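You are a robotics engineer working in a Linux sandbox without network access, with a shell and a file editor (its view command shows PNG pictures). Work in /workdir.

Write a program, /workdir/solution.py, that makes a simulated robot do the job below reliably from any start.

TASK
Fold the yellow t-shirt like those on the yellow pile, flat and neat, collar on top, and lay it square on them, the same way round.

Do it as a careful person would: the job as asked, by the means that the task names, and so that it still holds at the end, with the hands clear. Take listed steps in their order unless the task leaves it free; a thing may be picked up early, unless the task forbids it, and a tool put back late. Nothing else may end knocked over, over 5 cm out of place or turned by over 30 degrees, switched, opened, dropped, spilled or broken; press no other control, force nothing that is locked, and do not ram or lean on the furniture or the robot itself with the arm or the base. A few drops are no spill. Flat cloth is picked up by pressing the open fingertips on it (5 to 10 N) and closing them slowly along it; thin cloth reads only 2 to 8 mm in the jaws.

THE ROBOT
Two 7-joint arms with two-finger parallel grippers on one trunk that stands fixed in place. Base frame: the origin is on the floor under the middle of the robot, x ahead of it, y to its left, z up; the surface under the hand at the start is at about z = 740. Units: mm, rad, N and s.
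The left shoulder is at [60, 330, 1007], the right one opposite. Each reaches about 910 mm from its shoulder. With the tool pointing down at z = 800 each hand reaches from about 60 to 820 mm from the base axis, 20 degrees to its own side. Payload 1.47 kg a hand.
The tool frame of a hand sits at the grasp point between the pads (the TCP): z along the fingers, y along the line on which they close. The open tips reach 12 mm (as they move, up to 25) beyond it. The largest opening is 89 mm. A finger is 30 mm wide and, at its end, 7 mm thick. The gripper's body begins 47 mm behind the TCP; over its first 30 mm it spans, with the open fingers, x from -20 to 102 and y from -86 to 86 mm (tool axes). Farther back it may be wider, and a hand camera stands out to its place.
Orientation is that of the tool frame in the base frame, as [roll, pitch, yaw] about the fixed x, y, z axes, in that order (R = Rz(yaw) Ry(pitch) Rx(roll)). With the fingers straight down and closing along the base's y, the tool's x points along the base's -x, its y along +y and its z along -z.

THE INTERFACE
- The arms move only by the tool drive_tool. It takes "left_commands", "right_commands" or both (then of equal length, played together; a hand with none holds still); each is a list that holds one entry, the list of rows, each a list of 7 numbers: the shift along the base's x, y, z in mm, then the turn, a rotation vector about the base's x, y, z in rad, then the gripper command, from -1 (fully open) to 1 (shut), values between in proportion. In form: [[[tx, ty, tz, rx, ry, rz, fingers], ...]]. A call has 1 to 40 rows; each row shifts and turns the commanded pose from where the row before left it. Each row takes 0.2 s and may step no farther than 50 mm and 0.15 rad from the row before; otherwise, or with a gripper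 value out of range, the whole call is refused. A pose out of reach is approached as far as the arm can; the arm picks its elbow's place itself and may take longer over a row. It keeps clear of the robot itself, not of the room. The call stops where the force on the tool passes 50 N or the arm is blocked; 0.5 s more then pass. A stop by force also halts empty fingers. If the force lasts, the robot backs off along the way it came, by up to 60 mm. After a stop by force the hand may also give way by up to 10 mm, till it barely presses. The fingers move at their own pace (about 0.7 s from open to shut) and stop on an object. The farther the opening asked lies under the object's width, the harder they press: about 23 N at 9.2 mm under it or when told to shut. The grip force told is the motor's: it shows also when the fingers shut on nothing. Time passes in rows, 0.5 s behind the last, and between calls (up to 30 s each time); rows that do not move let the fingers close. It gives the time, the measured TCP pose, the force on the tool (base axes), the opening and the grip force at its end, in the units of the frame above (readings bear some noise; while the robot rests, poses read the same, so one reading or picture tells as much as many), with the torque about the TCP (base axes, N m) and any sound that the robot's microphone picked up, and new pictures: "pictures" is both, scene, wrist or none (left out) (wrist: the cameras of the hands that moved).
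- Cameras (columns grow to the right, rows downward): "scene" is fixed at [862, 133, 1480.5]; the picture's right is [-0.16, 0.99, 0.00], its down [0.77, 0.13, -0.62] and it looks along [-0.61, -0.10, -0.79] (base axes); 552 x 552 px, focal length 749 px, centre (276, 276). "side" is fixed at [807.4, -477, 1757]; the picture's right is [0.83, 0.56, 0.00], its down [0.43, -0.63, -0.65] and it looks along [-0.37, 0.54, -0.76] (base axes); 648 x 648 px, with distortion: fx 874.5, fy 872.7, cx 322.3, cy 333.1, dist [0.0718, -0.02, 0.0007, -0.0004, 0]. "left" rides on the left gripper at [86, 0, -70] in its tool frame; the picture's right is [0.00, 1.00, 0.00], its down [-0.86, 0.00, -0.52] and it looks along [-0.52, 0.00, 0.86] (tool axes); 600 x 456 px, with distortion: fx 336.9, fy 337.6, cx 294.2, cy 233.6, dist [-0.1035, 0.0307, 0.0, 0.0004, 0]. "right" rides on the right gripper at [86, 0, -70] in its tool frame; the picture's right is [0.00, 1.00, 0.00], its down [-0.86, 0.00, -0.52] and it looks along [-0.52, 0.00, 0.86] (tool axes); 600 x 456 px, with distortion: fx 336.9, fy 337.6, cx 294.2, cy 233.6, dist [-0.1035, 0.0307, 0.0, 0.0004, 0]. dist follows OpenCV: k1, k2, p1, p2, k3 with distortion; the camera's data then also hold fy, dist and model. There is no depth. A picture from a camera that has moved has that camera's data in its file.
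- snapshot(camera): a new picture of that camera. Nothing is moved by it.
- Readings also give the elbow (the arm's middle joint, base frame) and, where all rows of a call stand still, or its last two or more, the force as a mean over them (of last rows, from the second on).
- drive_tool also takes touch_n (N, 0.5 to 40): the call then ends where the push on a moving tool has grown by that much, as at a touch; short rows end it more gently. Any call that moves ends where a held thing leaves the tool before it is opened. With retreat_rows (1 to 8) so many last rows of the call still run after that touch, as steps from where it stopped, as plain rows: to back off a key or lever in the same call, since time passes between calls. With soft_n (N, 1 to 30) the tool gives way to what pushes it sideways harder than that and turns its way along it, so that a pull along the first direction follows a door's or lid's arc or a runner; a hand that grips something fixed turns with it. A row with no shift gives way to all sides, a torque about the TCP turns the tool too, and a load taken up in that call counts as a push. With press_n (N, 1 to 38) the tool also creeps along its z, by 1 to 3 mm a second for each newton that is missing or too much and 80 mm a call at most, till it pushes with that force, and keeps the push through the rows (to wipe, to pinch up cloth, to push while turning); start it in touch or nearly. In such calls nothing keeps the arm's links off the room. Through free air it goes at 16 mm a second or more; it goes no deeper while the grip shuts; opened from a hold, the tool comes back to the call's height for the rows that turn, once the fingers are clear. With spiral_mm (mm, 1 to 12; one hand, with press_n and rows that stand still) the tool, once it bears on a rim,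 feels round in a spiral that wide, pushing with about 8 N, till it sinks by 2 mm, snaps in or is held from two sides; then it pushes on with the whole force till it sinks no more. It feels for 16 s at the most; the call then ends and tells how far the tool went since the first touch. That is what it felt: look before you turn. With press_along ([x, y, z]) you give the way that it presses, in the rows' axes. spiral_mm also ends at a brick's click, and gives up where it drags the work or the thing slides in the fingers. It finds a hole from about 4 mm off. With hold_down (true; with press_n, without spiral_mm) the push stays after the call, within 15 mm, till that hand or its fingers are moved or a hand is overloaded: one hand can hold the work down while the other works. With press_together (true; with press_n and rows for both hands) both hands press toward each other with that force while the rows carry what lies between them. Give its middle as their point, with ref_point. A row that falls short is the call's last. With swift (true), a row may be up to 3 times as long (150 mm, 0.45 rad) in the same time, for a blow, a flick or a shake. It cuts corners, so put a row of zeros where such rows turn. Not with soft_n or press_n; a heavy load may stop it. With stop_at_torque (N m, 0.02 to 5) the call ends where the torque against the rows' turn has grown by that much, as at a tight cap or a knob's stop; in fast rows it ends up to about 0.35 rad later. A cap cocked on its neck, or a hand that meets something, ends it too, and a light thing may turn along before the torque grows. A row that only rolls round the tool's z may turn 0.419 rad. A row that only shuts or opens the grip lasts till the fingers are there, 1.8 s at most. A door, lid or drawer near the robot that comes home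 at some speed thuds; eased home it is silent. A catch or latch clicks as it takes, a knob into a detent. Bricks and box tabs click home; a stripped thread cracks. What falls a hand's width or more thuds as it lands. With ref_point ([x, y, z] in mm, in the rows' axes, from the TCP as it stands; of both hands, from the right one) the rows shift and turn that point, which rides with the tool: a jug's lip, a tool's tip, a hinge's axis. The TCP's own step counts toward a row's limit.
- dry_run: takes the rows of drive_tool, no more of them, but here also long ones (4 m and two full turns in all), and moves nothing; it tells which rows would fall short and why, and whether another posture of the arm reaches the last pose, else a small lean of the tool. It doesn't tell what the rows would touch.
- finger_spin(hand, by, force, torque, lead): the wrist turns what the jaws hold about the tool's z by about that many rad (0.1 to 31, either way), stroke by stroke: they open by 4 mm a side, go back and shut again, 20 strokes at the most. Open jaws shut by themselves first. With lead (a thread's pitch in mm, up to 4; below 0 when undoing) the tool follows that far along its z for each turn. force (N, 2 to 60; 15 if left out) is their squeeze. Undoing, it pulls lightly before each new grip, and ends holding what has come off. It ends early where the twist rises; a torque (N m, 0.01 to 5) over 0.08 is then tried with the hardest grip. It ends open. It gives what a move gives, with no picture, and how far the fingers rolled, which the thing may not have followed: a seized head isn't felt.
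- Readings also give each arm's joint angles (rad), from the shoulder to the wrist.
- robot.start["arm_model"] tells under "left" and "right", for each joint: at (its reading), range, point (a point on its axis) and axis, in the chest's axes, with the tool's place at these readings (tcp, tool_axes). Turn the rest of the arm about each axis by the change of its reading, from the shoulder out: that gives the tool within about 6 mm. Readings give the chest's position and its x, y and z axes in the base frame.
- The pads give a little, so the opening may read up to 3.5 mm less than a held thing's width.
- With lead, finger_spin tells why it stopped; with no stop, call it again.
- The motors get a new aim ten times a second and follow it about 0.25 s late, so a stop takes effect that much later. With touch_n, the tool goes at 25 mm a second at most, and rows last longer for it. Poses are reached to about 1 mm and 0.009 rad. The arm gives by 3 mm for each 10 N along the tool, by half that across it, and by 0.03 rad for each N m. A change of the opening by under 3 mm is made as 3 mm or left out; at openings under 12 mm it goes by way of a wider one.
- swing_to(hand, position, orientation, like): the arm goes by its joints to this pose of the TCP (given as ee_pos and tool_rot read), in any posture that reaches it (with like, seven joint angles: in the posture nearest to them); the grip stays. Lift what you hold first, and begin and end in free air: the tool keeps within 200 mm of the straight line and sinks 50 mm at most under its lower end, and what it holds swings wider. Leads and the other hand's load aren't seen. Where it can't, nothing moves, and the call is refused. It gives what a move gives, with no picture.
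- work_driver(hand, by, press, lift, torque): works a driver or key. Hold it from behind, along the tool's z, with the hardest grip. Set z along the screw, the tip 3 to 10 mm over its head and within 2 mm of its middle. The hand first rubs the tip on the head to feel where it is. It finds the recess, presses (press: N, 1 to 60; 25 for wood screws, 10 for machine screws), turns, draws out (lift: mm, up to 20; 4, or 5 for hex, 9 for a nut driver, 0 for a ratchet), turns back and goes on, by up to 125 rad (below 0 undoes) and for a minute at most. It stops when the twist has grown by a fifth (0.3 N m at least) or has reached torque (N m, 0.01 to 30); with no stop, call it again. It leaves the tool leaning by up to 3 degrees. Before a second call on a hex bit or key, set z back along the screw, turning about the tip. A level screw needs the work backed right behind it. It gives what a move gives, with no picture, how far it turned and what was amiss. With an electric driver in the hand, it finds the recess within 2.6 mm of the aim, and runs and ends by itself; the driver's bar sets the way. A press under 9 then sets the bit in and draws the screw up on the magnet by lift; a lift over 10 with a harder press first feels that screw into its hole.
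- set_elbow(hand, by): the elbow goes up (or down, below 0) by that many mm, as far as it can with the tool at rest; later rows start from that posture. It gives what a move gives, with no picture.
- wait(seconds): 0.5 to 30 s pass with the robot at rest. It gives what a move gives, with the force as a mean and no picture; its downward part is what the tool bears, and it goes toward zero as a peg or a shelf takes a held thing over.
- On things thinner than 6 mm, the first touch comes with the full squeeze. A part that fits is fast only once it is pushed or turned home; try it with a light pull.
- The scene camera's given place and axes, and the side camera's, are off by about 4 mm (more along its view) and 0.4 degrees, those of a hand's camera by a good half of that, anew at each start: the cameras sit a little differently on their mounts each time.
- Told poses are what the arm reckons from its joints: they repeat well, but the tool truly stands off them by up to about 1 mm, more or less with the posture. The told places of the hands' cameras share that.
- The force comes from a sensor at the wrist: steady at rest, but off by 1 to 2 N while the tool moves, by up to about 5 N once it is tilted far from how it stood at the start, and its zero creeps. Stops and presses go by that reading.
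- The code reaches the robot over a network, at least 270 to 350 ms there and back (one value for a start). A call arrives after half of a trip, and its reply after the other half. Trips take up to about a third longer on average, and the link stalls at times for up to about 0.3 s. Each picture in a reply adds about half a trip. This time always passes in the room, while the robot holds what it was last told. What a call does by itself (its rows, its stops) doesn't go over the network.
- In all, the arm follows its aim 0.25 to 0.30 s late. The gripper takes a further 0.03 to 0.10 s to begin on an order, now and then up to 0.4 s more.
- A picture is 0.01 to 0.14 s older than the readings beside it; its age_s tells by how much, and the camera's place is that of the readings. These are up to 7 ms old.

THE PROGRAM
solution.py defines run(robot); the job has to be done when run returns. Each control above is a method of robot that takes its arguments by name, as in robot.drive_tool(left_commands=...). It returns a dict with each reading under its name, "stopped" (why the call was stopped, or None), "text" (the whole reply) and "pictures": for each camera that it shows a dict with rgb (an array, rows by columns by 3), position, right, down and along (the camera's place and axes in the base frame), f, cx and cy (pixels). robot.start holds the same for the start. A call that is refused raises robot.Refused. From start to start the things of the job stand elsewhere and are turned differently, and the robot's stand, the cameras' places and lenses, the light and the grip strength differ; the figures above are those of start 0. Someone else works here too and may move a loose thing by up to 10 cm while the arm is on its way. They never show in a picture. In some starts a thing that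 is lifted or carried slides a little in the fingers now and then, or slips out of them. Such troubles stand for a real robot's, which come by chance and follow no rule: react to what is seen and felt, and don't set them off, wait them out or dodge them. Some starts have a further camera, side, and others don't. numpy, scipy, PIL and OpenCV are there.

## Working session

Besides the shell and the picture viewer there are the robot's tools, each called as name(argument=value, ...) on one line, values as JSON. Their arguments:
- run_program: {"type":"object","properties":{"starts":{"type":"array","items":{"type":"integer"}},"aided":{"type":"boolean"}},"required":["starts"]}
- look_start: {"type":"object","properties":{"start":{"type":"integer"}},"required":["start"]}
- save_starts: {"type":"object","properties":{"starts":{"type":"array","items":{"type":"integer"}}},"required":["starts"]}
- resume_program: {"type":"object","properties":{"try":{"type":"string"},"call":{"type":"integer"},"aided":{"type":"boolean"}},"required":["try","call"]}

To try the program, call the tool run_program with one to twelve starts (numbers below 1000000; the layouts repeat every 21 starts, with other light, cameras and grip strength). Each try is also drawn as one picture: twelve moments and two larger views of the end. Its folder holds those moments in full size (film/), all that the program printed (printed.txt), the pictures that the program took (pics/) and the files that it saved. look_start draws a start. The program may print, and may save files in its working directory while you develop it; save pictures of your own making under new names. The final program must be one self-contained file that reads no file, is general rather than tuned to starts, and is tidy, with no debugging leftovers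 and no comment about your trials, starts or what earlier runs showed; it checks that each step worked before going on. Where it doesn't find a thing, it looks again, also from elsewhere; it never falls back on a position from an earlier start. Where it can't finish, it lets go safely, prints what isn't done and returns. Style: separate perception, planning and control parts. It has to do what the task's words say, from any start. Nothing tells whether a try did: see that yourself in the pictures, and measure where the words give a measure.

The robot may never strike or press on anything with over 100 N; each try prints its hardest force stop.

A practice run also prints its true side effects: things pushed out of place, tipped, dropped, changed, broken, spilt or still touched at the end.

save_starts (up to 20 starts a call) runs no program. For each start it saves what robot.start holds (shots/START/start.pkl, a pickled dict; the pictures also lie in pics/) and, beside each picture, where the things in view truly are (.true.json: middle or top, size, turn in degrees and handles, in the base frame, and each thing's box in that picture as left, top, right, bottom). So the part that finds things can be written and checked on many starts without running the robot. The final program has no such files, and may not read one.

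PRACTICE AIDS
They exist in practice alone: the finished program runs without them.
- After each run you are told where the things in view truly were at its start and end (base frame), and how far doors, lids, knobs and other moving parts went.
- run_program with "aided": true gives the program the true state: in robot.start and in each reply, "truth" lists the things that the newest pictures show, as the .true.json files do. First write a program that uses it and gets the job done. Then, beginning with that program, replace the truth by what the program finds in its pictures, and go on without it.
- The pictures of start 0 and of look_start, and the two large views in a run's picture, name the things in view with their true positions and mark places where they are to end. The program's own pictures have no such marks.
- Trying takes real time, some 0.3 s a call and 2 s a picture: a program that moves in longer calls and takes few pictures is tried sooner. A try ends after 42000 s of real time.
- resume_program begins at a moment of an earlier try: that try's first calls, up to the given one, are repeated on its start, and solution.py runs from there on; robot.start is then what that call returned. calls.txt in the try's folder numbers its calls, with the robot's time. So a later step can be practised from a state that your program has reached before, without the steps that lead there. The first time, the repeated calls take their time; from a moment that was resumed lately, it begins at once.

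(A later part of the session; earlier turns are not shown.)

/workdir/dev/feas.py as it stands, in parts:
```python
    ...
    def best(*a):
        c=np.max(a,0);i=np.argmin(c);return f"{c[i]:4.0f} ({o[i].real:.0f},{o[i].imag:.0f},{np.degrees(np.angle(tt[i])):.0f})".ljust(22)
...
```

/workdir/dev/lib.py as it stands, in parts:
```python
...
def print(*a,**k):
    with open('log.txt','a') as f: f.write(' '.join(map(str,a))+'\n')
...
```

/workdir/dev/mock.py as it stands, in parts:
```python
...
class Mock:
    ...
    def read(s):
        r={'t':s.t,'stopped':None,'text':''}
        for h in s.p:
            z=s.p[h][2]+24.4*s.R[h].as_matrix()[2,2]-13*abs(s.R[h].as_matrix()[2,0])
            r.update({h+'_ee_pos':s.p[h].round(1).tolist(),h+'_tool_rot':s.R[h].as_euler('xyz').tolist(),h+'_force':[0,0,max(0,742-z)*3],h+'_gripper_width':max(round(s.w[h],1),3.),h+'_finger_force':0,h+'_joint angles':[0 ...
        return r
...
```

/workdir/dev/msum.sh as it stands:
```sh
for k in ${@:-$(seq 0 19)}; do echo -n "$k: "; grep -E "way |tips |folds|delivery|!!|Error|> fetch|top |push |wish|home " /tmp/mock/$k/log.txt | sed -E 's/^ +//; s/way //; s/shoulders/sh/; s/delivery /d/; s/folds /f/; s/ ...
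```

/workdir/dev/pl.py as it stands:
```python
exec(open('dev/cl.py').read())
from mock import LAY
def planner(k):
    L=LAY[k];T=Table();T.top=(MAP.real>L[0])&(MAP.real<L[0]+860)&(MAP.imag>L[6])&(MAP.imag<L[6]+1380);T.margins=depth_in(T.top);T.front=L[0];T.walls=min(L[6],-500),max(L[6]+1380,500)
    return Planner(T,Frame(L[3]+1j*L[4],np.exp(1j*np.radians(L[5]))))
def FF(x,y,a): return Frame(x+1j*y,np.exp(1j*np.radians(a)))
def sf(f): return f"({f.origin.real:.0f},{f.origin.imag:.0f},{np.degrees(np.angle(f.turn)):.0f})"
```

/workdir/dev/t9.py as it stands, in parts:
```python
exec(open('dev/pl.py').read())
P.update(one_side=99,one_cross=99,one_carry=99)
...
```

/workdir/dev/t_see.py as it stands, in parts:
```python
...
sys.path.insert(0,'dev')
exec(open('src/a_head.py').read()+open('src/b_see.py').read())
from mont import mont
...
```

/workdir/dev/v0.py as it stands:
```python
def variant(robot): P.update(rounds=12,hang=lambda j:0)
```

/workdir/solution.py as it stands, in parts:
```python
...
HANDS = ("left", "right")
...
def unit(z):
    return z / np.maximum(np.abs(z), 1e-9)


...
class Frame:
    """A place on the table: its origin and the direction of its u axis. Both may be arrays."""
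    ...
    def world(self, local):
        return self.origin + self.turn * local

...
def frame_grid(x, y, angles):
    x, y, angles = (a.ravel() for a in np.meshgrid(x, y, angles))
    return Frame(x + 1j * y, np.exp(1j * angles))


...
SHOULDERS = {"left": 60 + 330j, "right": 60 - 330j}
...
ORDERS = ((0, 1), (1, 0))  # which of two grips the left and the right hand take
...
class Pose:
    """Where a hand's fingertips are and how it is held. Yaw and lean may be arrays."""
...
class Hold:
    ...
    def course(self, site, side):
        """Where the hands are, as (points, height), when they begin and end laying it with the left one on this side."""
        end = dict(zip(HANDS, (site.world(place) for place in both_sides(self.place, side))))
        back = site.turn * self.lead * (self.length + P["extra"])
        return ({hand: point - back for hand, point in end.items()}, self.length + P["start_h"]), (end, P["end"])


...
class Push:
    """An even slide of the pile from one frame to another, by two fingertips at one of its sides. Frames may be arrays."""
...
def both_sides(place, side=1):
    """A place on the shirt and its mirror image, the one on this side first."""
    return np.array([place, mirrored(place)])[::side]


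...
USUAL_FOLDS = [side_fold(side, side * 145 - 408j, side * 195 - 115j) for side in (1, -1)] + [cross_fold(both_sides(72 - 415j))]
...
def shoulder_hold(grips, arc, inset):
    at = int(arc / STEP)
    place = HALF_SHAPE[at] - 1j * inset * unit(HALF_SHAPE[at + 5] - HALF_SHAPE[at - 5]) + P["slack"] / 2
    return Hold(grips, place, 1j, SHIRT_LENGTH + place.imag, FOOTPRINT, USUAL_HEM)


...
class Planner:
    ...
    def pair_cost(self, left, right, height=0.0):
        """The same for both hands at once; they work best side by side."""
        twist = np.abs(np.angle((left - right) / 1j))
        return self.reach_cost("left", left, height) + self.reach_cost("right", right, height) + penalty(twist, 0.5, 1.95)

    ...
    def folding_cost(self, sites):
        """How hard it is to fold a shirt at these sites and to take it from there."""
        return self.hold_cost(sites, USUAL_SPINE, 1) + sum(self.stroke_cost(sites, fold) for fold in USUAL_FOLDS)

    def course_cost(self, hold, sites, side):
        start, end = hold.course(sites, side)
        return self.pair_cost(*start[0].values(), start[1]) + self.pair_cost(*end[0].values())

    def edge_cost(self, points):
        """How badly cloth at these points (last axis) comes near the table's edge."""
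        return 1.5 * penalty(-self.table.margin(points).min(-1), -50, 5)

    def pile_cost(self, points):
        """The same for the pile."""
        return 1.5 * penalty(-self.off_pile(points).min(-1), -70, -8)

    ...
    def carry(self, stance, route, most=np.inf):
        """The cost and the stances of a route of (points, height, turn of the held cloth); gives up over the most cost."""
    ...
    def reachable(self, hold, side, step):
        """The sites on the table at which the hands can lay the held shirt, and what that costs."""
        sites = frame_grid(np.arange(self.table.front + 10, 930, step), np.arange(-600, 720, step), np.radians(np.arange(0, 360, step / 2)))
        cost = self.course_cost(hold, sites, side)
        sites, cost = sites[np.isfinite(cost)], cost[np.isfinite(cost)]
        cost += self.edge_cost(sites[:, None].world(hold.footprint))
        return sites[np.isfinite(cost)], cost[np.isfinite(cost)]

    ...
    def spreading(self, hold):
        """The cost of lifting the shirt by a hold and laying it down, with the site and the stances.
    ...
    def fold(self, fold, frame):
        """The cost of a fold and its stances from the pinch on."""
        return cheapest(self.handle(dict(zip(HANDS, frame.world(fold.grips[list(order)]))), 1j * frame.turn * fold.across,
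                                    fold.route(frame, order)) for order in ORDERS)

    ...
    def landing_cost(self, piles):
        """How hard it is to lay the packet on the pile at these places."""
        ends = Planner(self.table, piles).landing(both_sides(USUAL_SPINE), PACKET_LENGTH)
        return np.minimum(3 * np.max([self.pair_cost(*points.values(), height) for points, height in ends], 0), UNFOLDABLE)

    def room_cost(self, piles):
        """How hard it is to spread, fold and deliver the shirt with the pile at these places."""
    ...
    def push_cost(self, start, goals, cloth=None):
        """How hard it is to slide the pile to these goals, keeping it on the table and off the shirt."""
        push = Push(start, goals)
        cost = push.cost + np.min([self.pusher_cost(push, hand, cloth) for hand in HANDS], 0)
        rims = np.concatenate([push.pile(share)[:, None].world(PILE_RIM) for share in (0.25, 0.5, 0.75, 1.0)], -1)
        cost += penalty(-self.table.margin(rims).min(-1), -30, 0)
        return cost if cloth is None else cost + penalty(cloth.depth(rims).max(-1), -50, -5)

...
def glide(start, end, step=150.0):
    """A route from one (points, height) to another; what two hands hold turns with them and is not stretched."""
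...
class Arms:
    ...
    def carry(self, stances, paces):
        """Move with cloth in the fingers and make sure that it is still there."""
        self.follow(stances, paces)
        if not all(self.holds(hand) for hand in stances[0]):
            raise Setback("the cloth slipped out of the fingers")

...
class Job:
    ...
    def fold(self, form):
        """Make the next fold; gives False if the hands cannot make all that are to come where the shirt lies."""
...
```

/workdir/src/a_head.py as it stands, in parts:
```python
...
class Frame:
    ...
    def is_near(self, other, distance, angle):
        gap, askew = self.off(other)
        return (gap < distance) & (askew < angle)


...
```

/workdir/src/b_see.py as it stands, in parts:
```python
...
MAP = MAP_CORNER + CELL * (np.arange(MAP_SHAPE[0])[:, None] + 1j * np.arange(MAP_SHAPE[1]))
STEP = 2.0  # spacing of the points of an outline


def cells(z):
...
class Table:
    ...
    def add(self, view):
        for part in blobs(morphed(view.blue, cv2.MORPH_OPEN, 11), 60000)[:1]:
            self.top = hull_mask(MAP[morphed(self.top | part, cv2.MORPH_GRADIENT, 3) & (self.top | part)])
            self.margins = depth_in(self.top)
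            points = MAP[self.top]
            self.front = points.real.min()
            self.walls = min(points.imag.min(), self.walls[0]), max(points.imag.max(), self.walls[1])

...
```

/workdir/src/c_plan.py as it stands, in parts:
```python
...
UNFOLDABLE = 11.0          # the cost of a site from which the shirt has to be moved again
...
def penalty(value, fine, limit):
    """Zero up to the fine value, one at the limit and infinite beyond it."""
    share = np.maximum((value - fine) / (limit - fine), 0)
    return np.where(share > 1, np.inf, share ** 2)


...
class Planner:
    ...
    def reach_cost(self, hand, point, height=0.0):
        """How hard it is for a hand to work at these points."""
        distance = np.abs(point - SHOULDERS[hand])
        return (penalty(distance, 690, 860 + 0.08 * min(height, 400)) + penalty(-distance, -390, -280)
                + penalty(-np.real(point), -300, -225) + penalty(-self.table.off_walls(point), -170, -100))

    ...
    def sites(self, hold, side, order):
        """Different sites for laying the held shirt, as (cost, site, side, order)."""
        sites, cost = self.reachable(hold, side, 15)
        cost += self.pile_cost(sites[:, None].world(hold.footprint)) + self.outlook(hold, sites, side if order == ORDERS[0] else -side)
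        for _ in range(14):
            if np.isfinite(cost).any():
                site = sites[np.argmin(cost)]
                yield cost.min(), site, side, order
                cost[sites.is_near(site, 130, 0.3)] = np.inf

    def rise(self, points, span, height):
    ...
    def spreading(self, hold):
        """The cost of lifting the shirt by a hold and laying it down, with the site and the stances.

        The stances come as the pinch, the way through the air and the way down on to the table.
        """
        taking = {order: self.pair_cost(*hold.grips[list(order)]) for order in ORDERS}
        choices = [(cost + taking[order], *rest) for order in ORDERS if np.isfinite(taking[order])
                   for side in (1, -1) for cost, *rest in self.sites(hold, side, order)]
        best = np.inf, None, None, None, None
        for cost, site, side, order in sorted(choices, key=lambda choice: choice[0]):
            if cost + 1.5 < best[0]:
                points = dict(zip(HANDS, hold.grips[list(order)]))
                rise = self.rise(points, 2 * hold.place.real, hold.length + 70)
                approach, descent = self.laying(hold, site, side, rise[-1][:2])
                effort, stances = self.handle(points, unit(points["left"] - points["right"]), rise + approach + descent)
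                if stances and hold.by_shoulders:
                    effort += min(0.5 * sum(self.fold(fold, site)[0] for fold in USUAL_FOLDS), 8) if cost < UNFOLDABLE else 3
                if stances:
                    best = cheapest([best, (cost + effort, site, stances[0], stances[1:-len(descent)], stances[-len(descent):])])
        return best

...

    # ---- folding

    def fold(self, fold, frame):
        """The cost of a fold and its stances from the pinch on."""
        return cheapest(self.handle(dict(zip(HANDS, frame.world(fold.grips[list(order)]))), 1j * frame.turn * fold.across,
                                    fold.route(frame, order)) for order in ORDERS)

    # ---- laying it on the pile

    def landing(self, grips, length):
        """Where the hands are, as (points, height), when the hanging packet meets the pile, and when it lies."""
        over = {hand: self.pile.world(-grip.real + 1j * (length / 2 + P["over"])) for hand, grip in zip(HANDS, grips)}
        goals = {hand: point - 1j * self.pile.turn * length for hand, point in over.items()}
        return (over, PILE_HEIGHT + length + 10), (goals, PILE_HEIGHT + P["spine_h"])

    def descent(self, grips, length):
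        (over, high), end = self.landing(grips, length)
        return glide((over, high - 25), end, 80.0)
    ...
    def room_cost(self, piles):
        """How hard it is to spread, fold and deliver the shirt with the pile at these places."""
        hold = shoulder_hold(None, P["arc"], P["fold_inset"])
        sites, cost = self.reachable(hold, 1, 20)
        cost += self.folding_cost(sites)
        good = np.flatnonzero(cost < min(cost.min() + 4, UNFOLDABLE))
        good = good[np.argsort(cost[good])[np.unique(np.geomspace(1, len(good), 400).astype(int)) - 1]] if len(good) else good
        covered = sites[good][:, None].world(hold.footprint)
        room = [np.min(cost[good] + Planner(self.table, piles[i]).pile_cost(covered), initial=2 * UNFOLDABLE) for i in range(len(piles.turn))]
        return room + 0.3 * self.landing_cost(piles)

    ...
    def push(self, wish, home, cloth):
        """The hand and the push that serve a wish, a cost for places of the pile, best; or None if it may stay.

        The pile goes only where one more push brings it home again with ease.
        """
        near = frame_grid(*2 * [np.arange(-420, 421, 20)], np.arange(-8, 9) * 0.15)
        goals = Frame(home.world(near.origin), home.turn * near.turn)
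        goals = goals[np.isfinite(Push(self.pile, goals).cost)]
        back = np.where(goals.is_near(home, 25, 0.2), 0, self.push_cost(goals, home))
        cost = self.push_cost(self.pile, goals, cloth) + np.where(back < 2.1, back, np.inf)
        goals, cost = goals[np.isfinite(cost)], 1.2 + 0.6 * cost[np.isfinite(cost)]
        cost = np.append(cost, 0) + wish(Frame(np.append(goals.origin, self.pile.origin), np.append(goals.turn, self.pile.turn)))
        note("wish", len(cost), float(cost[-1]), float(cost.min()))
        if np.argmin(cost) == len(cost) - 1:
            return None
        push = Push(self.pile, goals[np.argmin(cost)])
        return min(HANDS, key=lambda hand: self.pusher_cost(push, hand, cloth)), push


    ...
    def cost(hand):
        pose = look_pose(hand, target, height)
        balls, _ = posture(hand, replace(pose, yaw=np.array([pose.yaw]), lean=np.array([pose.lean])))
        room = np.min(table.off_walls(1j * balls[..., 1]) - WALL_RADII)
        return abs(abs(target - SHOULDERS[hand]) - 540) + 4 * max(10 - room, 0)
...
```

View /workdir/view/a.png

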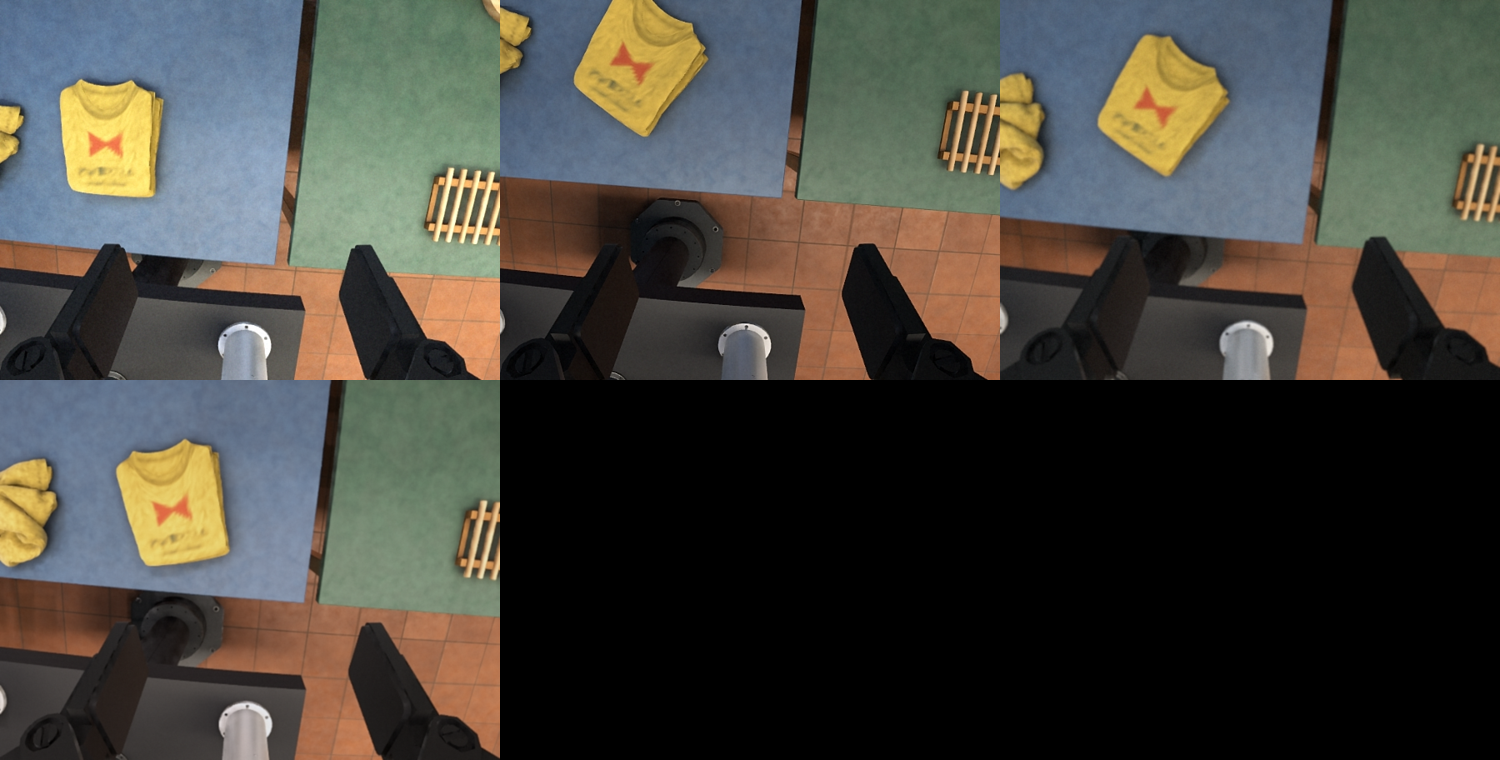

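```bash
cd /workdir && python - <<'E'
s=open('src/b_see.py').read()
s=s.replace("self.walls = min(points.imag.min(), self.walls[0]), max(points.imag.max(), self.walls[1])","self.walls = min(points.imag.min() - SIDE_ROOM, self.walls[0]), max(points.imag.max(), self.walls[1])")
s=s.replace("STEP = 2.0  # spacing of the points of an outline\n","STEP = 2.0  # spacing of the points of an outline\nSIDE_ROOM = 220.0  # free room over the next table, beyond the right end of this one\n")
open('src/b_see.py','w').write(s)
s=open('dev/pl.py').read()
s=s.replace("T.walls=min(L[6],-500)","T.walls=min(L[6]-220,-500)")
open('dev/pl.py','w').write(s)
E
cat > /tmp/t6.py <<'E'
import sys; sys.path.insert(0,'/workdir'); sys.path.insert(0,'/workdir/dev')
from pl import *
import solution as S
from solution import *
import matplotlib; matplotlib.use('Agg')
E
bash dev/build.sh dev/v0.py; cat > /tmp/t7.py <<'E'
import sys; sys.path.insert(0,'/workdir'); sys.path.insert(0,'/workdir/dev')
from pl import *
from solution import *
for k in (18,19,4,9):
    pl=planner(k); home=pl.pile
    near = frame_grid(*2 * [np.arange(-420, 421, 20)], np.arange(-8, 9) * 0.15)
    goals = Frame(home.world(near.origin), home.turn * near.turn)
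    goals = goals[np.isfinite(Push(home, goals).cost)]
    out=pl.push_cost(home,goals); back=pl.push_cost(goals,home)
    ok=np.isfinite(out+back); goals,out,back=goals[ok],out[ok],back[ok]
    room=pl.room_cost(goals); land=pl.landing_cost(goals)
    print(k,len(out),'stay',pl.room_cost(Frame(np.array([home.origin]),np.array([home.turn]))),pl.landing_cost(Frame(np.array([home.origin]),np.array([home.turn]))))
    for name,w in (('room',room),('land',land)):
        for i in np.argsort(w+0.6*(out+back))[:4]: print('  ',name,sf(goals[i]),'out %.1f back %.1f room %.1f land %.1f'%(out[i],back[i],room[i],land[i]))
E
python /tmp/t7.py
```

```text
1696 solution.py
18 1055 stay [8.] [11.]
   room (624,-286,-51) out 1.6 back 1.5 room 4.9 land 0.8
   room (634,-269,-51) out 1.5 back 1.6 room 4.9 land 0.8
   room (607,-276,-51) out 1.7 back 1.5 room 4.9 land 0.5
   room (634,-269,-60) out 1.6 back 1.5 room 5.0 land 1.2
   land (595,-177,-51) out 1.6 back 1.6 room 6.9 land 0.1
   land (605,-160,-51) out 1.6 back 1.6 room 8.8 land 0.1
   land (588,-150,-51) out 1.7 back 1.6 room 22.0 land 0.1
   land (602,-204,-51) out 1.6 back 1.5 room 6.1 land 0.1
19 1450 stay [22.4] [1.3]
   room (564,-245,-97) out 1.9 back 2.0 room 5.4 land 1.5
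   room (591,-235,-88) out 2.0 back 2.0 room 5.4 land 1.4
   room (572,-227,-97) out 1.7 back 2.0 room 5.6 land 1.4
   room (583,-253,-88) out 2.1 back 2.0 room 5.3 land 1.5
   land (644,-18,-105) out 1.1 back 1.4 room 22.3 land 0.9
   land (635,-36,-105) out 1.1 back 1.5 room 22.3 land 0.9
   land (652,0,-105) out 1.1 back 1.4 room 22.3 land 1.0
   land (601,-64,-123) out 1.4 back 1.3 room 22.3 land 1.0
4 226 stay [22.7] [2.4]
   room (618,-241,-87) out 2.1 back 2.0 room 5.3 land 1.9
   room (590,-248,-95) out 2.0 back 2.0 room 5.3 land 2.0
   room (601,-230,-95) out 1.9 back 2.0 room 5.5 land 1.9
   room (618,-241,-95) out 2.0 back 1.8 room 5.5 land 2.4
   land (573,-4,-130) out 2.6 back 1.4 room 22.1 land 0.4
   land (556,6,-130) out 3.0 back 1.4 room 22.1 land 0.2
   land (556,6,-121) out 3.1 back 1.8 room 22.0 land 0.1
   land (573,-4,-138) out 2.6 back 1.6 room 22.2 land 0.5
9 618 stay [4.9] [0.]
   room (579,-247,-75) out 1.1 back 1.1 room 3.6 land 0.8
   room (579,-247,-66) out 1.1 back 1.1 room 3.7 land 0.4
   room (584,-266,-75) out 1.2 back 1.1 room 3.6 land 1.0
   room (574,-227,-75) out 1.1 back 1.1 room 3.8 land 0.5
   land (548,-131,-75) out 1.0 back 1.0 room 5.6 land 0.0
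   land (553,-150,-75) out 1.0 back 1.0 room 4.9 land 0.0
   land (543,-111,-75) out 1.0 back 1.0 room 22.0 land 0.0
   land (537,-92,-75) out 1.1 back 1.1 room 22.0 land 0.0
```

```bash
cd /workdir && python - <<'E'
s=open('src/c_plan.py').read()
s=s.replace("return room + 0.3 * self.landing_cost(piles)","return room + 0.5 * self.landing_cost(piles)")
s=s.replace("1.2 + 0.6 * cost[np.isfinite(cost)]","0.6 + 0.6 * cost[np.isfinite(cost)]").replace("np.where(back < 2.1, back, np.inf)","np.where(back < 2.2, back, np.inf)")
open('src/c_plan.py','w').write(s)
E
bash dev/build.sh dev/v0.py && (python dev/mock.py $(seq 0 9) > /tmp/m1.txt 2>&1 & python dev/mock.py $(seq 10 19) > /tmp/m2.txt 2>&1; wait); cat /tmp/m1.txt /tmp/m2.txt | grep -v Done | cut -c1-200 | tr '\n' ';'; echo; bash dev/msum.sh | grep -v '^$' | sed -E 's/\.;//g; s/home [^;]*;//g'
```

```text
1696 solution.py
0 cpu 9 t 304 0 setbacks;1 cpu 8 t 236 0 setbacks;2 cpu 8 t 233 0 setbacks;3 cpu 7 t 275 0 setbacks;4 cpu 8 t 273 0 setbacks;5 cpu 10 t 273 0 setbacks;6 cpu 10 t 279 0 setbacks;7 cpu 9 t 233 0 setbacks;8 cpu 9 t 230 0 setbacks;Not done: the shirt does not lie folded on the pile.;9 cpu 14 t 383 0 setbacks;10 cpu 7 t 275 0 setbacks;11 cpu 8 t 279 0 setbacks;12 cpu 8 t 282 0 setbacks;13 cpu 7 t 233 0 setbacks;14 cpu 9 t 278 0 setbacks;15 cpu 8 t 281 0 setbacks;16 cpu 9 t 227 0 setbacks;17 cpu 8 t 310 0 setbacks;18 cpu 11 t 352 0 setbacks;Not done: the shirt does not lie folded on the pile.;Not done: the pile does not stand where it stood.;19 cpu 22 t 463 0 setbacks;
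0: wish 61 8.7 7.0;push right 739,-244@-61 729,-226@-61;tips 1.5 440,105@90 189.0;hem 4.2 440,315@60;sh 6.2 605,390@0;f[0.7 0.1];f[0.1];f[1.8];wish 253 4.1 3.1;push right 736,-231@-59 614,-16@-70;d0.9;top;wish 230 285.6 1.3;push right 620,-20@-68 739,-244@-61;
1: tips 0.6 385,90@82 192.9;hem 1.1 400,300@60;sh 3.1 325,90@75;f[0.7 0.0];f[0.0];f[1.0];d1.2;top;
2: tips 1.1 400,210@75 191.3;hem 1.1 400,330@60;sh 3.7 325,150@82;f[0.3 0.1];f[0.1];f[0.9];d1.2;top;
3: tips 2.1 820,135@-90 185.8;hem 2.0 475,300@60;sh 9.2 625,345@7;f[2.1 0.1];f[0.1];f[3.7];wish 616 2.2 2.0;push right 668,-255@-66 592,-135@-57;d1.3;top;wish 435 82.3 1.2;push right 598,-140@-55 668,-255@-66;
4: wish 123 23.2 8.5;push left 666,-84@-121 619,-242@-86;tips 1.7 816,120@-90 187.6;hem 2.2 456,165@75;sh 9.1 621,345@7;f[2.0 0.1];f[0.1];f[3.7];d1.3;top;wish 91 144.0 1.7;push right 625,-247@-84 666,-84@-121;
5: wish 329 7.8 4.6;push right 649,-370@-74 596,-261@-57;tips 1.2 750,105@-105 187.0;hem 0.6 405,330@60;sh 4.3 345,90@90;f[0.2 0.2];f[0.2];f[1.1];d1.1;top;wish 614 63.3 1.3;push right 602,-266@-54 649,-370@-74;
6: wish 297 6.5 5.3;push right 587,-122@-121 539,-279@-87;tips 0.8 748,60@-105 187.3;hem 0.6 403,330@60;sh 4.0 343,105@82;f[0.4 0.1];f[0.1];f[1.1];d1.1;top;wish 367 144.4 1.7;push right 545,-284@-84 587,-122@-121;
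7: tips 0.7 400,165@75 188.3;hem 1.2 400,330@60;sh 3.3 325,135@82;f[0.3 0.1];f[0.1];f[0.8];d1.2;top;
8: tips 0.7 746,105@-105 189.0;hem 0.6 401,330@60;sh 4.4 341,150@82;f[0.5 0.1];f[0.1];f[1.1];d0.8;top;
9: tips 2.1 785,195@-90 187.3;hem 1.2 440,360@60;sh 9.0 635,405@-8;f[0.8 0.1];f[0.1];f[inf];sh inf None;tips 1.8 800,150@-98 190.8;hem 1.0 440,345@60;sh 9.7 635,405@-8;f[0.7 0.1];f[0.1];f[inf];sh inf None;tips 1.8 785,210@-98 190.8;hem 1.0 440,345@60;
10: wish 477 22.0 4.3;push right 518,-26@-87 489,-247@-96;tips 0.7 398,150@75 188.6;hem 1.1 398,330@60;sh 3.8 323,150@68;f[0.8 0.5];f[0.5];f[1.1];d1.0;top;wish 685 232.0 1.4;push right 495,-253@-94 518,-26@-87;
11: push right 532,-121@-69 588,-271@-61;tips 0.6 376,120@82 188.3;hem 0.9 391,345@60;sh 3.4 316,45@98;f[0.0 0.3];f[0.0];f[1.0];d1.0;top;wish 438 124.8 1.3;push right 594,-276@-59 532,-121@-69;
12: wish 556 22.2 7.2;push left 594,60@-77 632,-198@-77;tips 1.6 421,150@90 189.3;hem 2.9 436,345@60;sh 7.0 631,405@-8;f[0.6 0.1];f[0.1];f[1.6];d1.3;top;wish 418 315.6 1.3;push right 637,-203@-76 594,60@-77;
13: tips 0.6 395,90@82 193.2;hem 1.4 710,150@-120;sh 2.5 350,240@45;f[0.9 0.1];f[0.2];f[1.7];d1.9;top;
14: wish 713 22.2 4.5;push left 582,-54@-115 470,-200@-132;tips 0.7 400,225@75 188.7;hem 1.1 400,330@60;sh 4.3 355,285@53;f[3.3 0.2];f[0.2];f[1.4];d1.0;top;wish 1213 155.1 1.6;push left 475,-205@-130 582,-54@-115;
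15: wish 634 22.0 4.2;push left 578,-73@-56 419,-230@-38;tips 0.5 365,225@75 189.7;hem 0.5 710,150@-120;sh 2.8 335,255@53;f[1.7 0.1];f[0.1];f[1.1];d1.8;top;wish 237 225.2 1.8;push left 425,-235@-37 578,-73@-56;
16: tips 0.5 361,240@75 188.0;hem 0.5 721,150@-120;sh 4.4 331,180@82;f[0.6 0.1];f[0.1];f[1.0];d0.7;top;
17: wish 1178 6.3 4.3;push right 585,-488@-117 595,-336@-65;tips 0.7 382,135@75 194.1;hem 1.2 712,0@-120;sh 2.7 352,240@45;f[0.9 0.1];f[0.1];f[1.7];d2.2;top;wish 621 137.3 1.9;push right 600,-341@-63 585,-488@-117;
18: tips 1.2 816,-15@-83 190.8;wish 394 10.1 8.3;push right 660,-584@-119 624,-359@-50;hem inf None;tips 0.9 816,15@-90 192.2;hem 2.2 456,60@90;sh 9.2 621,345@7;f[2.1 0.1];f[0.1];f[3.7];d2.3;top;wish 215 283.5 1.6;push right 631,-365@-49 660,-584@-119;
19: wish 322 22.6 9.8;push left 668,37@-114 611,-244@-79;tips 1.8 822,120@-90 189.1;hem 2.1 477,285@60;sh 15.6 702,345@-15;f[1.8 0.1];f[0.1];f[inf];sh inf None;tips 1.8 822,135@-90 191.7;hem 2.1 477,285@60;sh 15.8 882,135@-90;sh 19.6 882,135@-90;hem 2.0 477,285@60;sh 15.8 882,135@-90;wish 23 392.6 182.4;push right 616,-249@-76 588,-146@-105;wish 48 184.1 168.0;push left 594,-152@-101 651,-152@-96;home 657,-158@-95 668
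```

```bash
cd /workdir && cat > /tmp/t8.py <<'E'
import sys; sys.path.insert(0,'/workdir'); sys.path.insert(0,'/workdir/dev')
from pl import *
from solution import *
import solution as S
S.note=lambda *a:0
pl=planner(19); pl.pile=FF(700,-900,0)
hold=shoulder_hold(None,150,13)
sites,cost=pl.reachable(hold,1,20)
fc=pl.folding_cost(sites); ok=np.isfinite(fc)&(np.abs(np.angle(sites.turn/1j))<2.2)&(sites.turn.real>-0.01)
sites,cost,fc=sites[ok],cost[ok],fc[ok]
print(len(cost))
import collections
ang=np.rint(np.degrees(np.angle(sites.turn))).astype(int)
for a in sorted(set(ang)):
    idx=np.flatnonzero(ang==a); idx=idx[np.argsort((cost+fc)[idx])]
    print(a,len(idx))
    for i in idx[:int(sys.argv[1])]:
        s=sites[i]
        st,en=hold.course(s,1)
        lay=pl.carry({h:Pose(st[0][h],st[1],unit(st[0][h]-SHOULDERS[h]),0.3*unit(st[0][h]-SHOULDERS[h])) for h in HANDS},[(*st,1)]+glide(st,en))[0]
        print('   ',sf(s),'%.1f %.1f lay %.1f'%(cost[i],fc[i],lay),np.round([pl.fold(f,s)[0] for f in USUAL_FOLDS],1))
E
time python /tmp/t8.py 4
```

```text
61
-20 12
    (732,260,-20) 3.9 3.5 lay 1.4 [inf 0.2 4.1]
    (732,280,-20) 3.9 3.6 lay 1.1 [inf 0.2 4. ]
    (732,240,-20) 3.9 3.5 lay inf [inf 0.2 4.3]
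    (732,300,-20) 3.9 3.7 lay 1.1 [2.6 0.2 inf]
-10 19
    (672,280,-10) 3.1 2.3 lay 0.7 [1.9 0.1 3.7]
    (672,300,-10) 3.0 2.3 lay 0.7 [1.9 0.1 3.5]
    (692,280,-10) 2.8 2.6 lay 0.8 [2.4 0.1 4.1]
    (692,300,-10) 2.8 2.7 lay 0.8 [2.3 0.1 3.9]
0 10
    (652,320,0) 2.8 2.1 lay 0.9 [2.2 0.1 3.9]
    (652,300,0) 2.8 2.1 lay inf [2.2 0.1 4.1]
    (652,340,0) 2.8 2.3 lay 0.8 [2.2 0.1 3.9]
    (672,340,0) 2.5 2.7 lay inf [2.9 0.1 3.9]
10 7
    (632,360,10) 2.4 2.4 lay inf [3.7 0.1 3.7]
    (612,340,10) 3.0 1.9 lay inf [2.7 0.5 3.8]
    (612,360,10) 3.0 2.0 lay 0.8 [2.7 0.5 3.7]
    (632,380,10) 2.4 2.7 lay inf [inf 0.1 3.7]
80 6
    (432,80,80) 2.9 3.9 lay inf [inf 0.8 3.1]
    (432,100,80) 2.8 4.0 lay inf [inf 0.8 3.1]
    (432,120,80) 2.9 4.2 lay inf [4.7 1.  3.3]
    (432,140,80) 2.9 4.4 lay inf [inf 1.  3.5]
90 7
    (432,0,90) 2.5 3.7 lay 1.6 [2.1 2.1 3.6]
    (432,-20,90) 2.5 3.7 lay 1.6 [2.8 2.1 3.6]
    (432,20,90) 2.5 3.7 lay 1.6 [2.1 2.8 3.6]
    (432,-40,90) 2.5 3.8 lay inf [2.7 2.1 3.6]
real	0m6.764s
user	0m6.617s
sys	0m0.066s
```

```bash
cd /workdir && python - <<'E'
s=open('src/c_plan.py').read()
s=s.replace("""        for _ in range(14):
            if np.isfinite(cost).any():
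                site = sites[np.argmin(cost)]
                yield cost.min(), site, side, order
                cost[sites.is_near(site, 130, 0.3)] = np.inf
""","""        for apart in np.geomspace(18, 200, 20):
            if np.isfinite(cost).any():
                site = sites[np.argmin(cost)]
                yield cost.min(), site, side, order
                cost[sites.is_near(site, apart, apart / 400)] = np.inf
""")
s=s.replace("""                    effort += min(0.5 * sum(self.fold(fold, site)[0] for fold in USUAL_FOLDS), 8) if cost < UNFOLDABLE else 3
""","""                    effort += self.folding_effort(site) if cost < UNFOLDABLE else 8
""")
s=s.replace("""    # ---- laying it on the pile

    def landing(""","""    def folding_effort(self, site):
        \"\"\"The cost of all folds at a site, given that the shirt will lie a little off it.\"\"\"
        return 0.25 * sum(min(self.fold(fold, Frame(site.world(off * fold.across), site.turn))[0], 16)
                          for fold in USUAL_FOLDS for off in (-12, 12))

    # ---- laying it on the pile

    def landing(""")
s=s.replace("            if cost + 1.5 < best[0]:","            if cost + 1.0 + hold.by_shoulders < best[0]:")
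open('src/c_plan.py','w').write(s)
E
bash dev/build.sh dev/v0.py && (python dev/mock.py $(seq 0 9) > /tmp/m1.txt 2>&1 & python dev/mock.py $(seq 10 19) > /tmp/m2.txt 2>&1; wait); cat /tmp/m1.txt /tmp/m2.txt | grep -v Done | cut -c1-200 | tr '\n' ';'; echo; bash dev/msum.sh 0 3 4 9 10 12 14 18 19| grep -v '^$' | sed -E 's/\.;//g; s/home [^;]*;//g'
```

```text
1701 solution.py
0 cpu 18 t 302 0 setbacks;1 cpu 8 t 233 0 setbacks;2 cpu 12 t 233 0 setbacks;3 cpu 14 t 275 0 setbacks;4 cpu 13 t 280 0 setbacks;5 cpu 16 t 273 0 setbacks;6 cpu 14 t 279 0 setbacks;7 cpu 12 t 237 0 setbacks;8 cpu 13 t 229 0 setbacks;9 cpu 11 t 227 0 setbacks;10 cpu 11 t 275 0 setbacks;11 cpu 13 t 280 0 setbacks;12 cpu 13 t 278 0 setbacks;13 cpu 8 t 232 0 setbacks;14 cpu 27 t 389 0 setbacks;15 cpu 9 t 281 0 setbacks;16 cpu 15 t 263 0 setbacks;17 cpu 9 t 310 0 setbacks;18 cpu 15 t 356 0 setbacks;19 cpu 13 t 313 0 setbacks;
0: wish 61 8.7 7.0;push right 739,-244@-61 729,-226@-61;tips 1.3 425,90@90 189.0;hem 4.3 425,285@68;sh 6.1 605,390@0;f[0.7 0.1];f[0.1];f[1.8];wish 263 4.2 3.1;push right 736,-231@-60 587,-8@-61;d1.0;top;wish 247 333.9 1.3;push right 593,-12@-58 739,-244@-61;
3: tips 2.0 820,105@-98 185.8;hem 2.4 475,300@60;sh 9.4 625,345@7;f[2.1 0.1];f[0.1];f[3.7];wish 624 2.2 2.0;push right 668,-255@-66 593,-135@-58;d1.3;top;wish 442 81.4 1.2;push right 598,-140@-56 668,-255@-66;
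4: wish 123 23.2 8.5;push left 666,-84@-121 619,-242@-86;tips 1.7 816,120@-90 187.6;hem 1.9 471,285@60;sh 8.7 666,345@-8;f[1.3 0.1];f[0.1];f[3.4];d1.7;top;wish 90 145.1 1.7;push right 625,-247@-83 666,-84@-121;
9: tips 2.1 785,195@-90 187.3;hem 1.2 440,360@60;sh 7.5 590,435@7;f[1.8 0.1];f[0.1];f[1.7];d1.0;top;
10: wish 477 22.0 4.3;push right 518,-26@-87 489,-247@-96;tips 0.7 398,180@75 188.6;hem 1.1 398,330@60;sh 3.7 338,165@68;f[1.0 0.1];f[0.1];f[1.1];d1.1;top;wish 684 232.4 1.4;push right 495,-253@-93 518,-26@-87;
12: wish 556 22.2 7.2;push left 594,60@-77 632,-198@-77;tips 1.4 781,165@-98 189.3;hem 1.0 436,345@60;sh 6.1 601,390@0;f[0.8 0.1];f[0.1];f[1.9];d1.1;top;wish 419 315.7 1.4;push right 638,-203@-75 594,60@-77;
14: wish 713 22.2 4.5;push left 582,-54@-115 470,-200@-132;tips 0.7 400,225@75 188.7;hem 1.1 400,330@60;sh 4.2 340,300@53;f[inf 0.3];sh 5.0 340,300@53;f[inf 0.3];hem 0.5 400,330@60;sh 5.2 475,435@23;f[2.3 0.5];f[0.5];f[1.0];d0.5;top;wish 1214 155.3 1.6;push left 475,-205@-130 582,-54@-115;
18: tips 1.2 816,-15@-83 190.8;wish 394 10.1 8.3;push right 660,-584@-119 624,-359@-50;hem inf None;tips 0.9 816,15@-90 192.2;hem 2.1 456,180@68;sh 8.9 666,300@-8;f[1.3 0.1];f[0.1];f[3.6];d2.8;top;wish 207 286.1 1.6;push right 630,-365@-48 660,-584@-119;
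19: wish 322 22.6 9.8;push left 668,37@-114 611,-244@-79;tips 1.8 822,120@-98 189.1;hem inf None;tips 1.9 822,135@-90 191.7;hem 2.1 477,285@60;sh 8.7 642,375@0;f[1.6 0.1];f[0.1];f[2.9];d1.5;top;wish 185 394.4 1.8;push right 617,-249@-76 668,37@-114;
```

```bash
cd /workdir && python - <<'E'
s=open('src/c_plan.py').read()
s=s.replace("""        distance = np.abs(point - SHOULDERS[hand])
        return (penalty(distance, 690, 860 + 0.08 * min(height, 400)) + penalty(-distance, -390, -280)
""","""        distance, most = np.abs(point - SHOULDERS[hand]), 860 + 0.08 * min(height, 400)
        return (penalty(distance, 690, most) + (height < 100) * 1.5 * penalty(np.minimum(distance, most), most - 45, most) + penalty(-distance, -390, -280)
""")
open('src/c_plan.py','w').write(s)
E
bash dev/build.sh dev/v0.py && (python dev/mock.py $(seq 0 9) > /tmp/m1.txt 2>&1 & python dev/mock.py $(seq 10 19) > /tmp/m2.txt 2>&1; wait); cat /tmp/m1.txt /tmp/m2.txt | grep -v Done | cut -c1-200 | tr '\n' ';'; echo; bash dev/msum.sh | grep -v '^$' | sed -E 's/\.;//g; s/home [^;]*;//g; s/wish [0-9]+ //g; s/push (r|l)[a-z]+ [^ ]+/P\1/g'
```

```text
1701 solution.py
0 cpu 19 t 302 0 setbacks;1 cpu 8 t 231 0 setbacks;2 cpu 10 t 233 0 setbacks;3 cpu 13 t 273 0 setbacks;4 cpu 13 t 277 0 setbacks;5 cpu 15 t 273 0 setbacks;6 cpu 14 t 279 0 setbacks;7 cpu 12 t 237 0 setbacks;8 cpu 12 t 230 0 setbacks;9 cpu 9 t 227 0 setbacks;10 cpu 13 t 281 0 setbacks;11 cpu 14 t 278 0 setbacks;12 cpu 13 t 278 0 setbacks;13 cpu 8 t 232 0 setbacks;14 cpu 13 t 283 0 setbacks;15 cpu 9 t 281 0 setbacks;16 cpu 9 t 269 0 setbacks;17 cpu 9 t 310 0 setbacks;18 cpu 17 t 381 0 setbacks;19 cpu 14 t 311 0 setbacks;
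0: 8.8 7.2;Pr 729,-226@-61;tips 1.3 425,90@90 189.0;hem 4.3 425,285@68;sh 6.1 605,390@0;f[0.7 0.1];f[0.1];f[1.8];4.2 3.1;Pr 587,-8@-61;d1.0;top;333.9 1.3;Pr 739,-244@-61;
1: tips 0.6 400,75@82 192.9;hem 1.4 400,300@60;sh 3.1 325,165@60;f[1.1 0.1];f[0.1];f[1.3];d1.4;top;
2: tips 0.9 370,180@82 191.3;hem 0.8 400,330@60;sh 4.5 460,375@23;f[1.4 0.5];f[0.5];f[1.5];d1.2;top;
3: tips 2.0 820,105@-98 185.8;hem 2.8 445,195@75;sh 9.7 670,345@-8;f[2.4 0.1];f[0.1];f[3.5];2.1 2.0;Pr 591,-136@-56;d1.7;top;80.8 1.2;Pr 668,-254@-65;
4: 23.2 8.7;Pl 619,-242@-86;tips 1.7 816,120@-90 187.6;hem 2.3 441,195@75;sh 8.9 666,345@-8;f[1.2 0.1];f[0.1];f[3.4];d1.7;top;143.1 1.7;Pr 666,-84@-121;
5: 7.8 4.6;Pr 596,-261@-57;tips 1.2 750,135@-105 187.0;hem 0.6 405,330@60;sh 4.4 345,90@90;f[0.2 0.2];f[0.2];f[1.1];d1.1;top;62.4 1.3;Pr 649,-370@-74;
6: 22.6 5.3;Pr 539,-279@-87;tips 0.8 748,60@-105 187.3;hem 0.6 403,330@60;sh 4.0 343,105@82;f[0.4 0.1];f[0.1];f[1.1];d1.1;top;144.4 1.7;Pr 587,-122@-121;
7: tips 0.6 385,180@75 188.3;hem 0.9 400,330@60;sh 4.2 460,345@23;f[1.3 0.4];f[0.4];f[2.4];d1.3;top;
8: tips 0.7 746,105@-105 189.0;hem 0.6 401,330@60;sh 5.0 521,375@15;f[1.1 0.2];f[0.2];f[2.5];d0.7;top;
9: tips 2.1 785,195@-90 187.3;hem 1.2 440,360@60;sh 7.6 575,420@7;f[1.2 0.1];f[0.1];f[1.8];d1.1;top;
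10: 22.0 4.5;Pr 509,-246@-96;tips 0.7 398,180@75 188.6;hem 1.1 398,330@60;sh 4.3 398,330@38;f[2.1 0.4];f[0.4];f[2.2];d1.1;top;227.2 1.4;Pr 518,-26@-87;
11: 22.0 4.0;Pr 581,-252@-61;tips 0.7 376,135@82 188.3;hem 0.9 391,345@60;sh 4.4 406,315@38;f[1.9 0.4];f[0.4];f[2.0];d1.7;top;98.1 1.3;Pr 532,-121@-69;
12: 22.2 7.2;Pl 632,-198@-77;tips 1.4 781,165@-98 189.3;hem 1.0 436,345@60;sh 6.1 601,390@0;f[0.8 0.1];f[0.1];f[1.9];d1.1;top;315.7 1.4;Pr 594,60@-77;
13: tips 0.6 365,195@75 193.2;hem 0.5 710,150@-120;sh 2.5 350,240@45;f[0.9 0.1];f[0.2];f[1.7];d1.9;top;
14: 22.2 4.8;Pr 560,-243@-81;tips 0.6 400,165@75 188.7;hem 1.2 400,330@60;sh 3.2 325,120@82;f[0.3 0.0];f[0.0];f[0.8];d1.2;top;186.8 1.6;Pr 582,-54@-115;
15: 22.0 4.2;Pl 419,-230@-38;tips 0.5 365,225@75 189.7;hem 0.5 710,150@-120;sh 2.9 335,255@53;f[1.7 0.1];f[0.1];f[1.1];d1.8;top;225.2 1.8;Pl 578,-73@-56;
16: 3.5 3.4;Pr 532,-323@-69;tips 0.5 361,240@75 188.0;hem 0.5 721,150@-120;sh 2.5 346,255@45;f[1.0 0.2];f[0.2];f[1.5];d1.7;top;82.3 1.3;Pr 521,-202@-94;
17: 6.3 4.3;Pr 595,-336@-65;tips 0.6 367,120@75 194.1;hem 1.1 712,0@-120;sh 2.7 352,240@45;f[0.9 0.1];f[0.1];f[1.7];d2.2;top;138.1 1.9;Pr 585,-488@-117;
18: tips 1.2 816,-15@-83 190.8;10.1 8.4;Pr 624,-359@-50;hem inf None;tips 0.9 816,15@-90 192.2;hem 2.2 441,45@90;sh 8.7 666,315@-8;f[1.3 0.1];f[0.1];f[3.5];2.9 2.8;Pr 573,-286@-50;d2.3;top;477.5 1.6;Pr 660,-584@-119;
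19: 22.6 10.0;Pl 611,-244@-79;tips 1.8 822,120@-98 189.1;hem inf None;tips 1.9 822,135@-90 191.7;hem 2.6 447,210@75;sh 8.9 642,360@0;f[1.5 0.1];f[0.1];f[3.5];d1.6;top;390.3 1.8;Pr 668,37@-114;
```

```bash
cd /workdir && cat > /tmp/t9.py <<'E'
import sys; sys.path.insert(0,'/workdir'); sys.path.insert(0,'/workdir/dev')
from pl import *
from solution import *
import solution as S
S.note=lambda *a:0
pl=planner(int(sys.argv[1]))
prev=FF(400,330,60)
hold=shoulder_hold(prev.world(both_sides(130-55j)),150,13)
for order in ORDERS:
  print(order,pl.pair_cost(*hold.grips[list(order)]))
  for side in (1,-1):
    for c,s,_,_ in list(pl.sites(hold,side,order))[:8 if side==1 and order==ORDERS[0] else 0]:
        ss=Frame(np.array([s.origin]),np.array([s.turn]))
        print(side,sf(s),'%.1f'%c,'course',pl.course_cost(hold,ss,side),'edge',pl.edge_cost(ss[:,None].world(hold.footprint)),'pile',pl.pile_cost(ss[:,None].world(hold.footprint)),'fold',pl.folding_cost(ss),'eff %.1f'%pl.folding_effort(s))
print(pl.spreading(hold)[:2])
E
python /tmp/t9.py 7; grep -E "way|form|chosen" /tmp/mock/7/log.txt
```

```text
(0, 1) 0.0002648761996379876
1 (445,345,30) 2.0 course [0.6] edge [0.] pile [0.] fold [1.2] eff 2.6
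1 (400,330,38) 2.0 course [0.4] edge [0.3] pile [0.1] fold [1.2] eff 2.1
1 (430,330,30) 2.1 course [0.6] edge [0.1] pile [0.2] fold [1.1] eff 2.3
1 (430,360,30) 2.1 course [0.5] edge [0.1] pile [0.] fold [1.4] eff 2.2
1 (475,345,23) 2.1 course [0.8] edge [0.] pile [0.] fold [1.2] eff 2.3
1 (415,315,38) 2.3 course [0.5] edge [0.] pile [0.5] fold [1.1] eff 2.5
1 (370,300,45) 2.3 course [0.3] edge [0.4] pile [0.4] fold [1.1] eff 2.0
1 (475,375,23) 2.3 course [0.7] edge [0.] pile [0.] fold [1.5] eff 2.1
(1, 0) inf
(np.float64(3.4001353121831794), Frame(origin=np.complex128(325+135j), turn=np.complex128(0.1305261922200517+0.9914448613738104j)))
form
form
  way hem 0.92 F[(400,330) 60]
  chosen hem
form
  way shoulders 4.27 F[(460,345) 23]
  chosen shoulders
form F[(461,346) 22] 428.80 {}
form F[(459,345) 22] 429.97 {1: 94}
form F[(460,346) 22] 429.53 {1: 92, -1: 93}
form F[(459,345) 22] 216.11 {1: 93, -1: 92}
```

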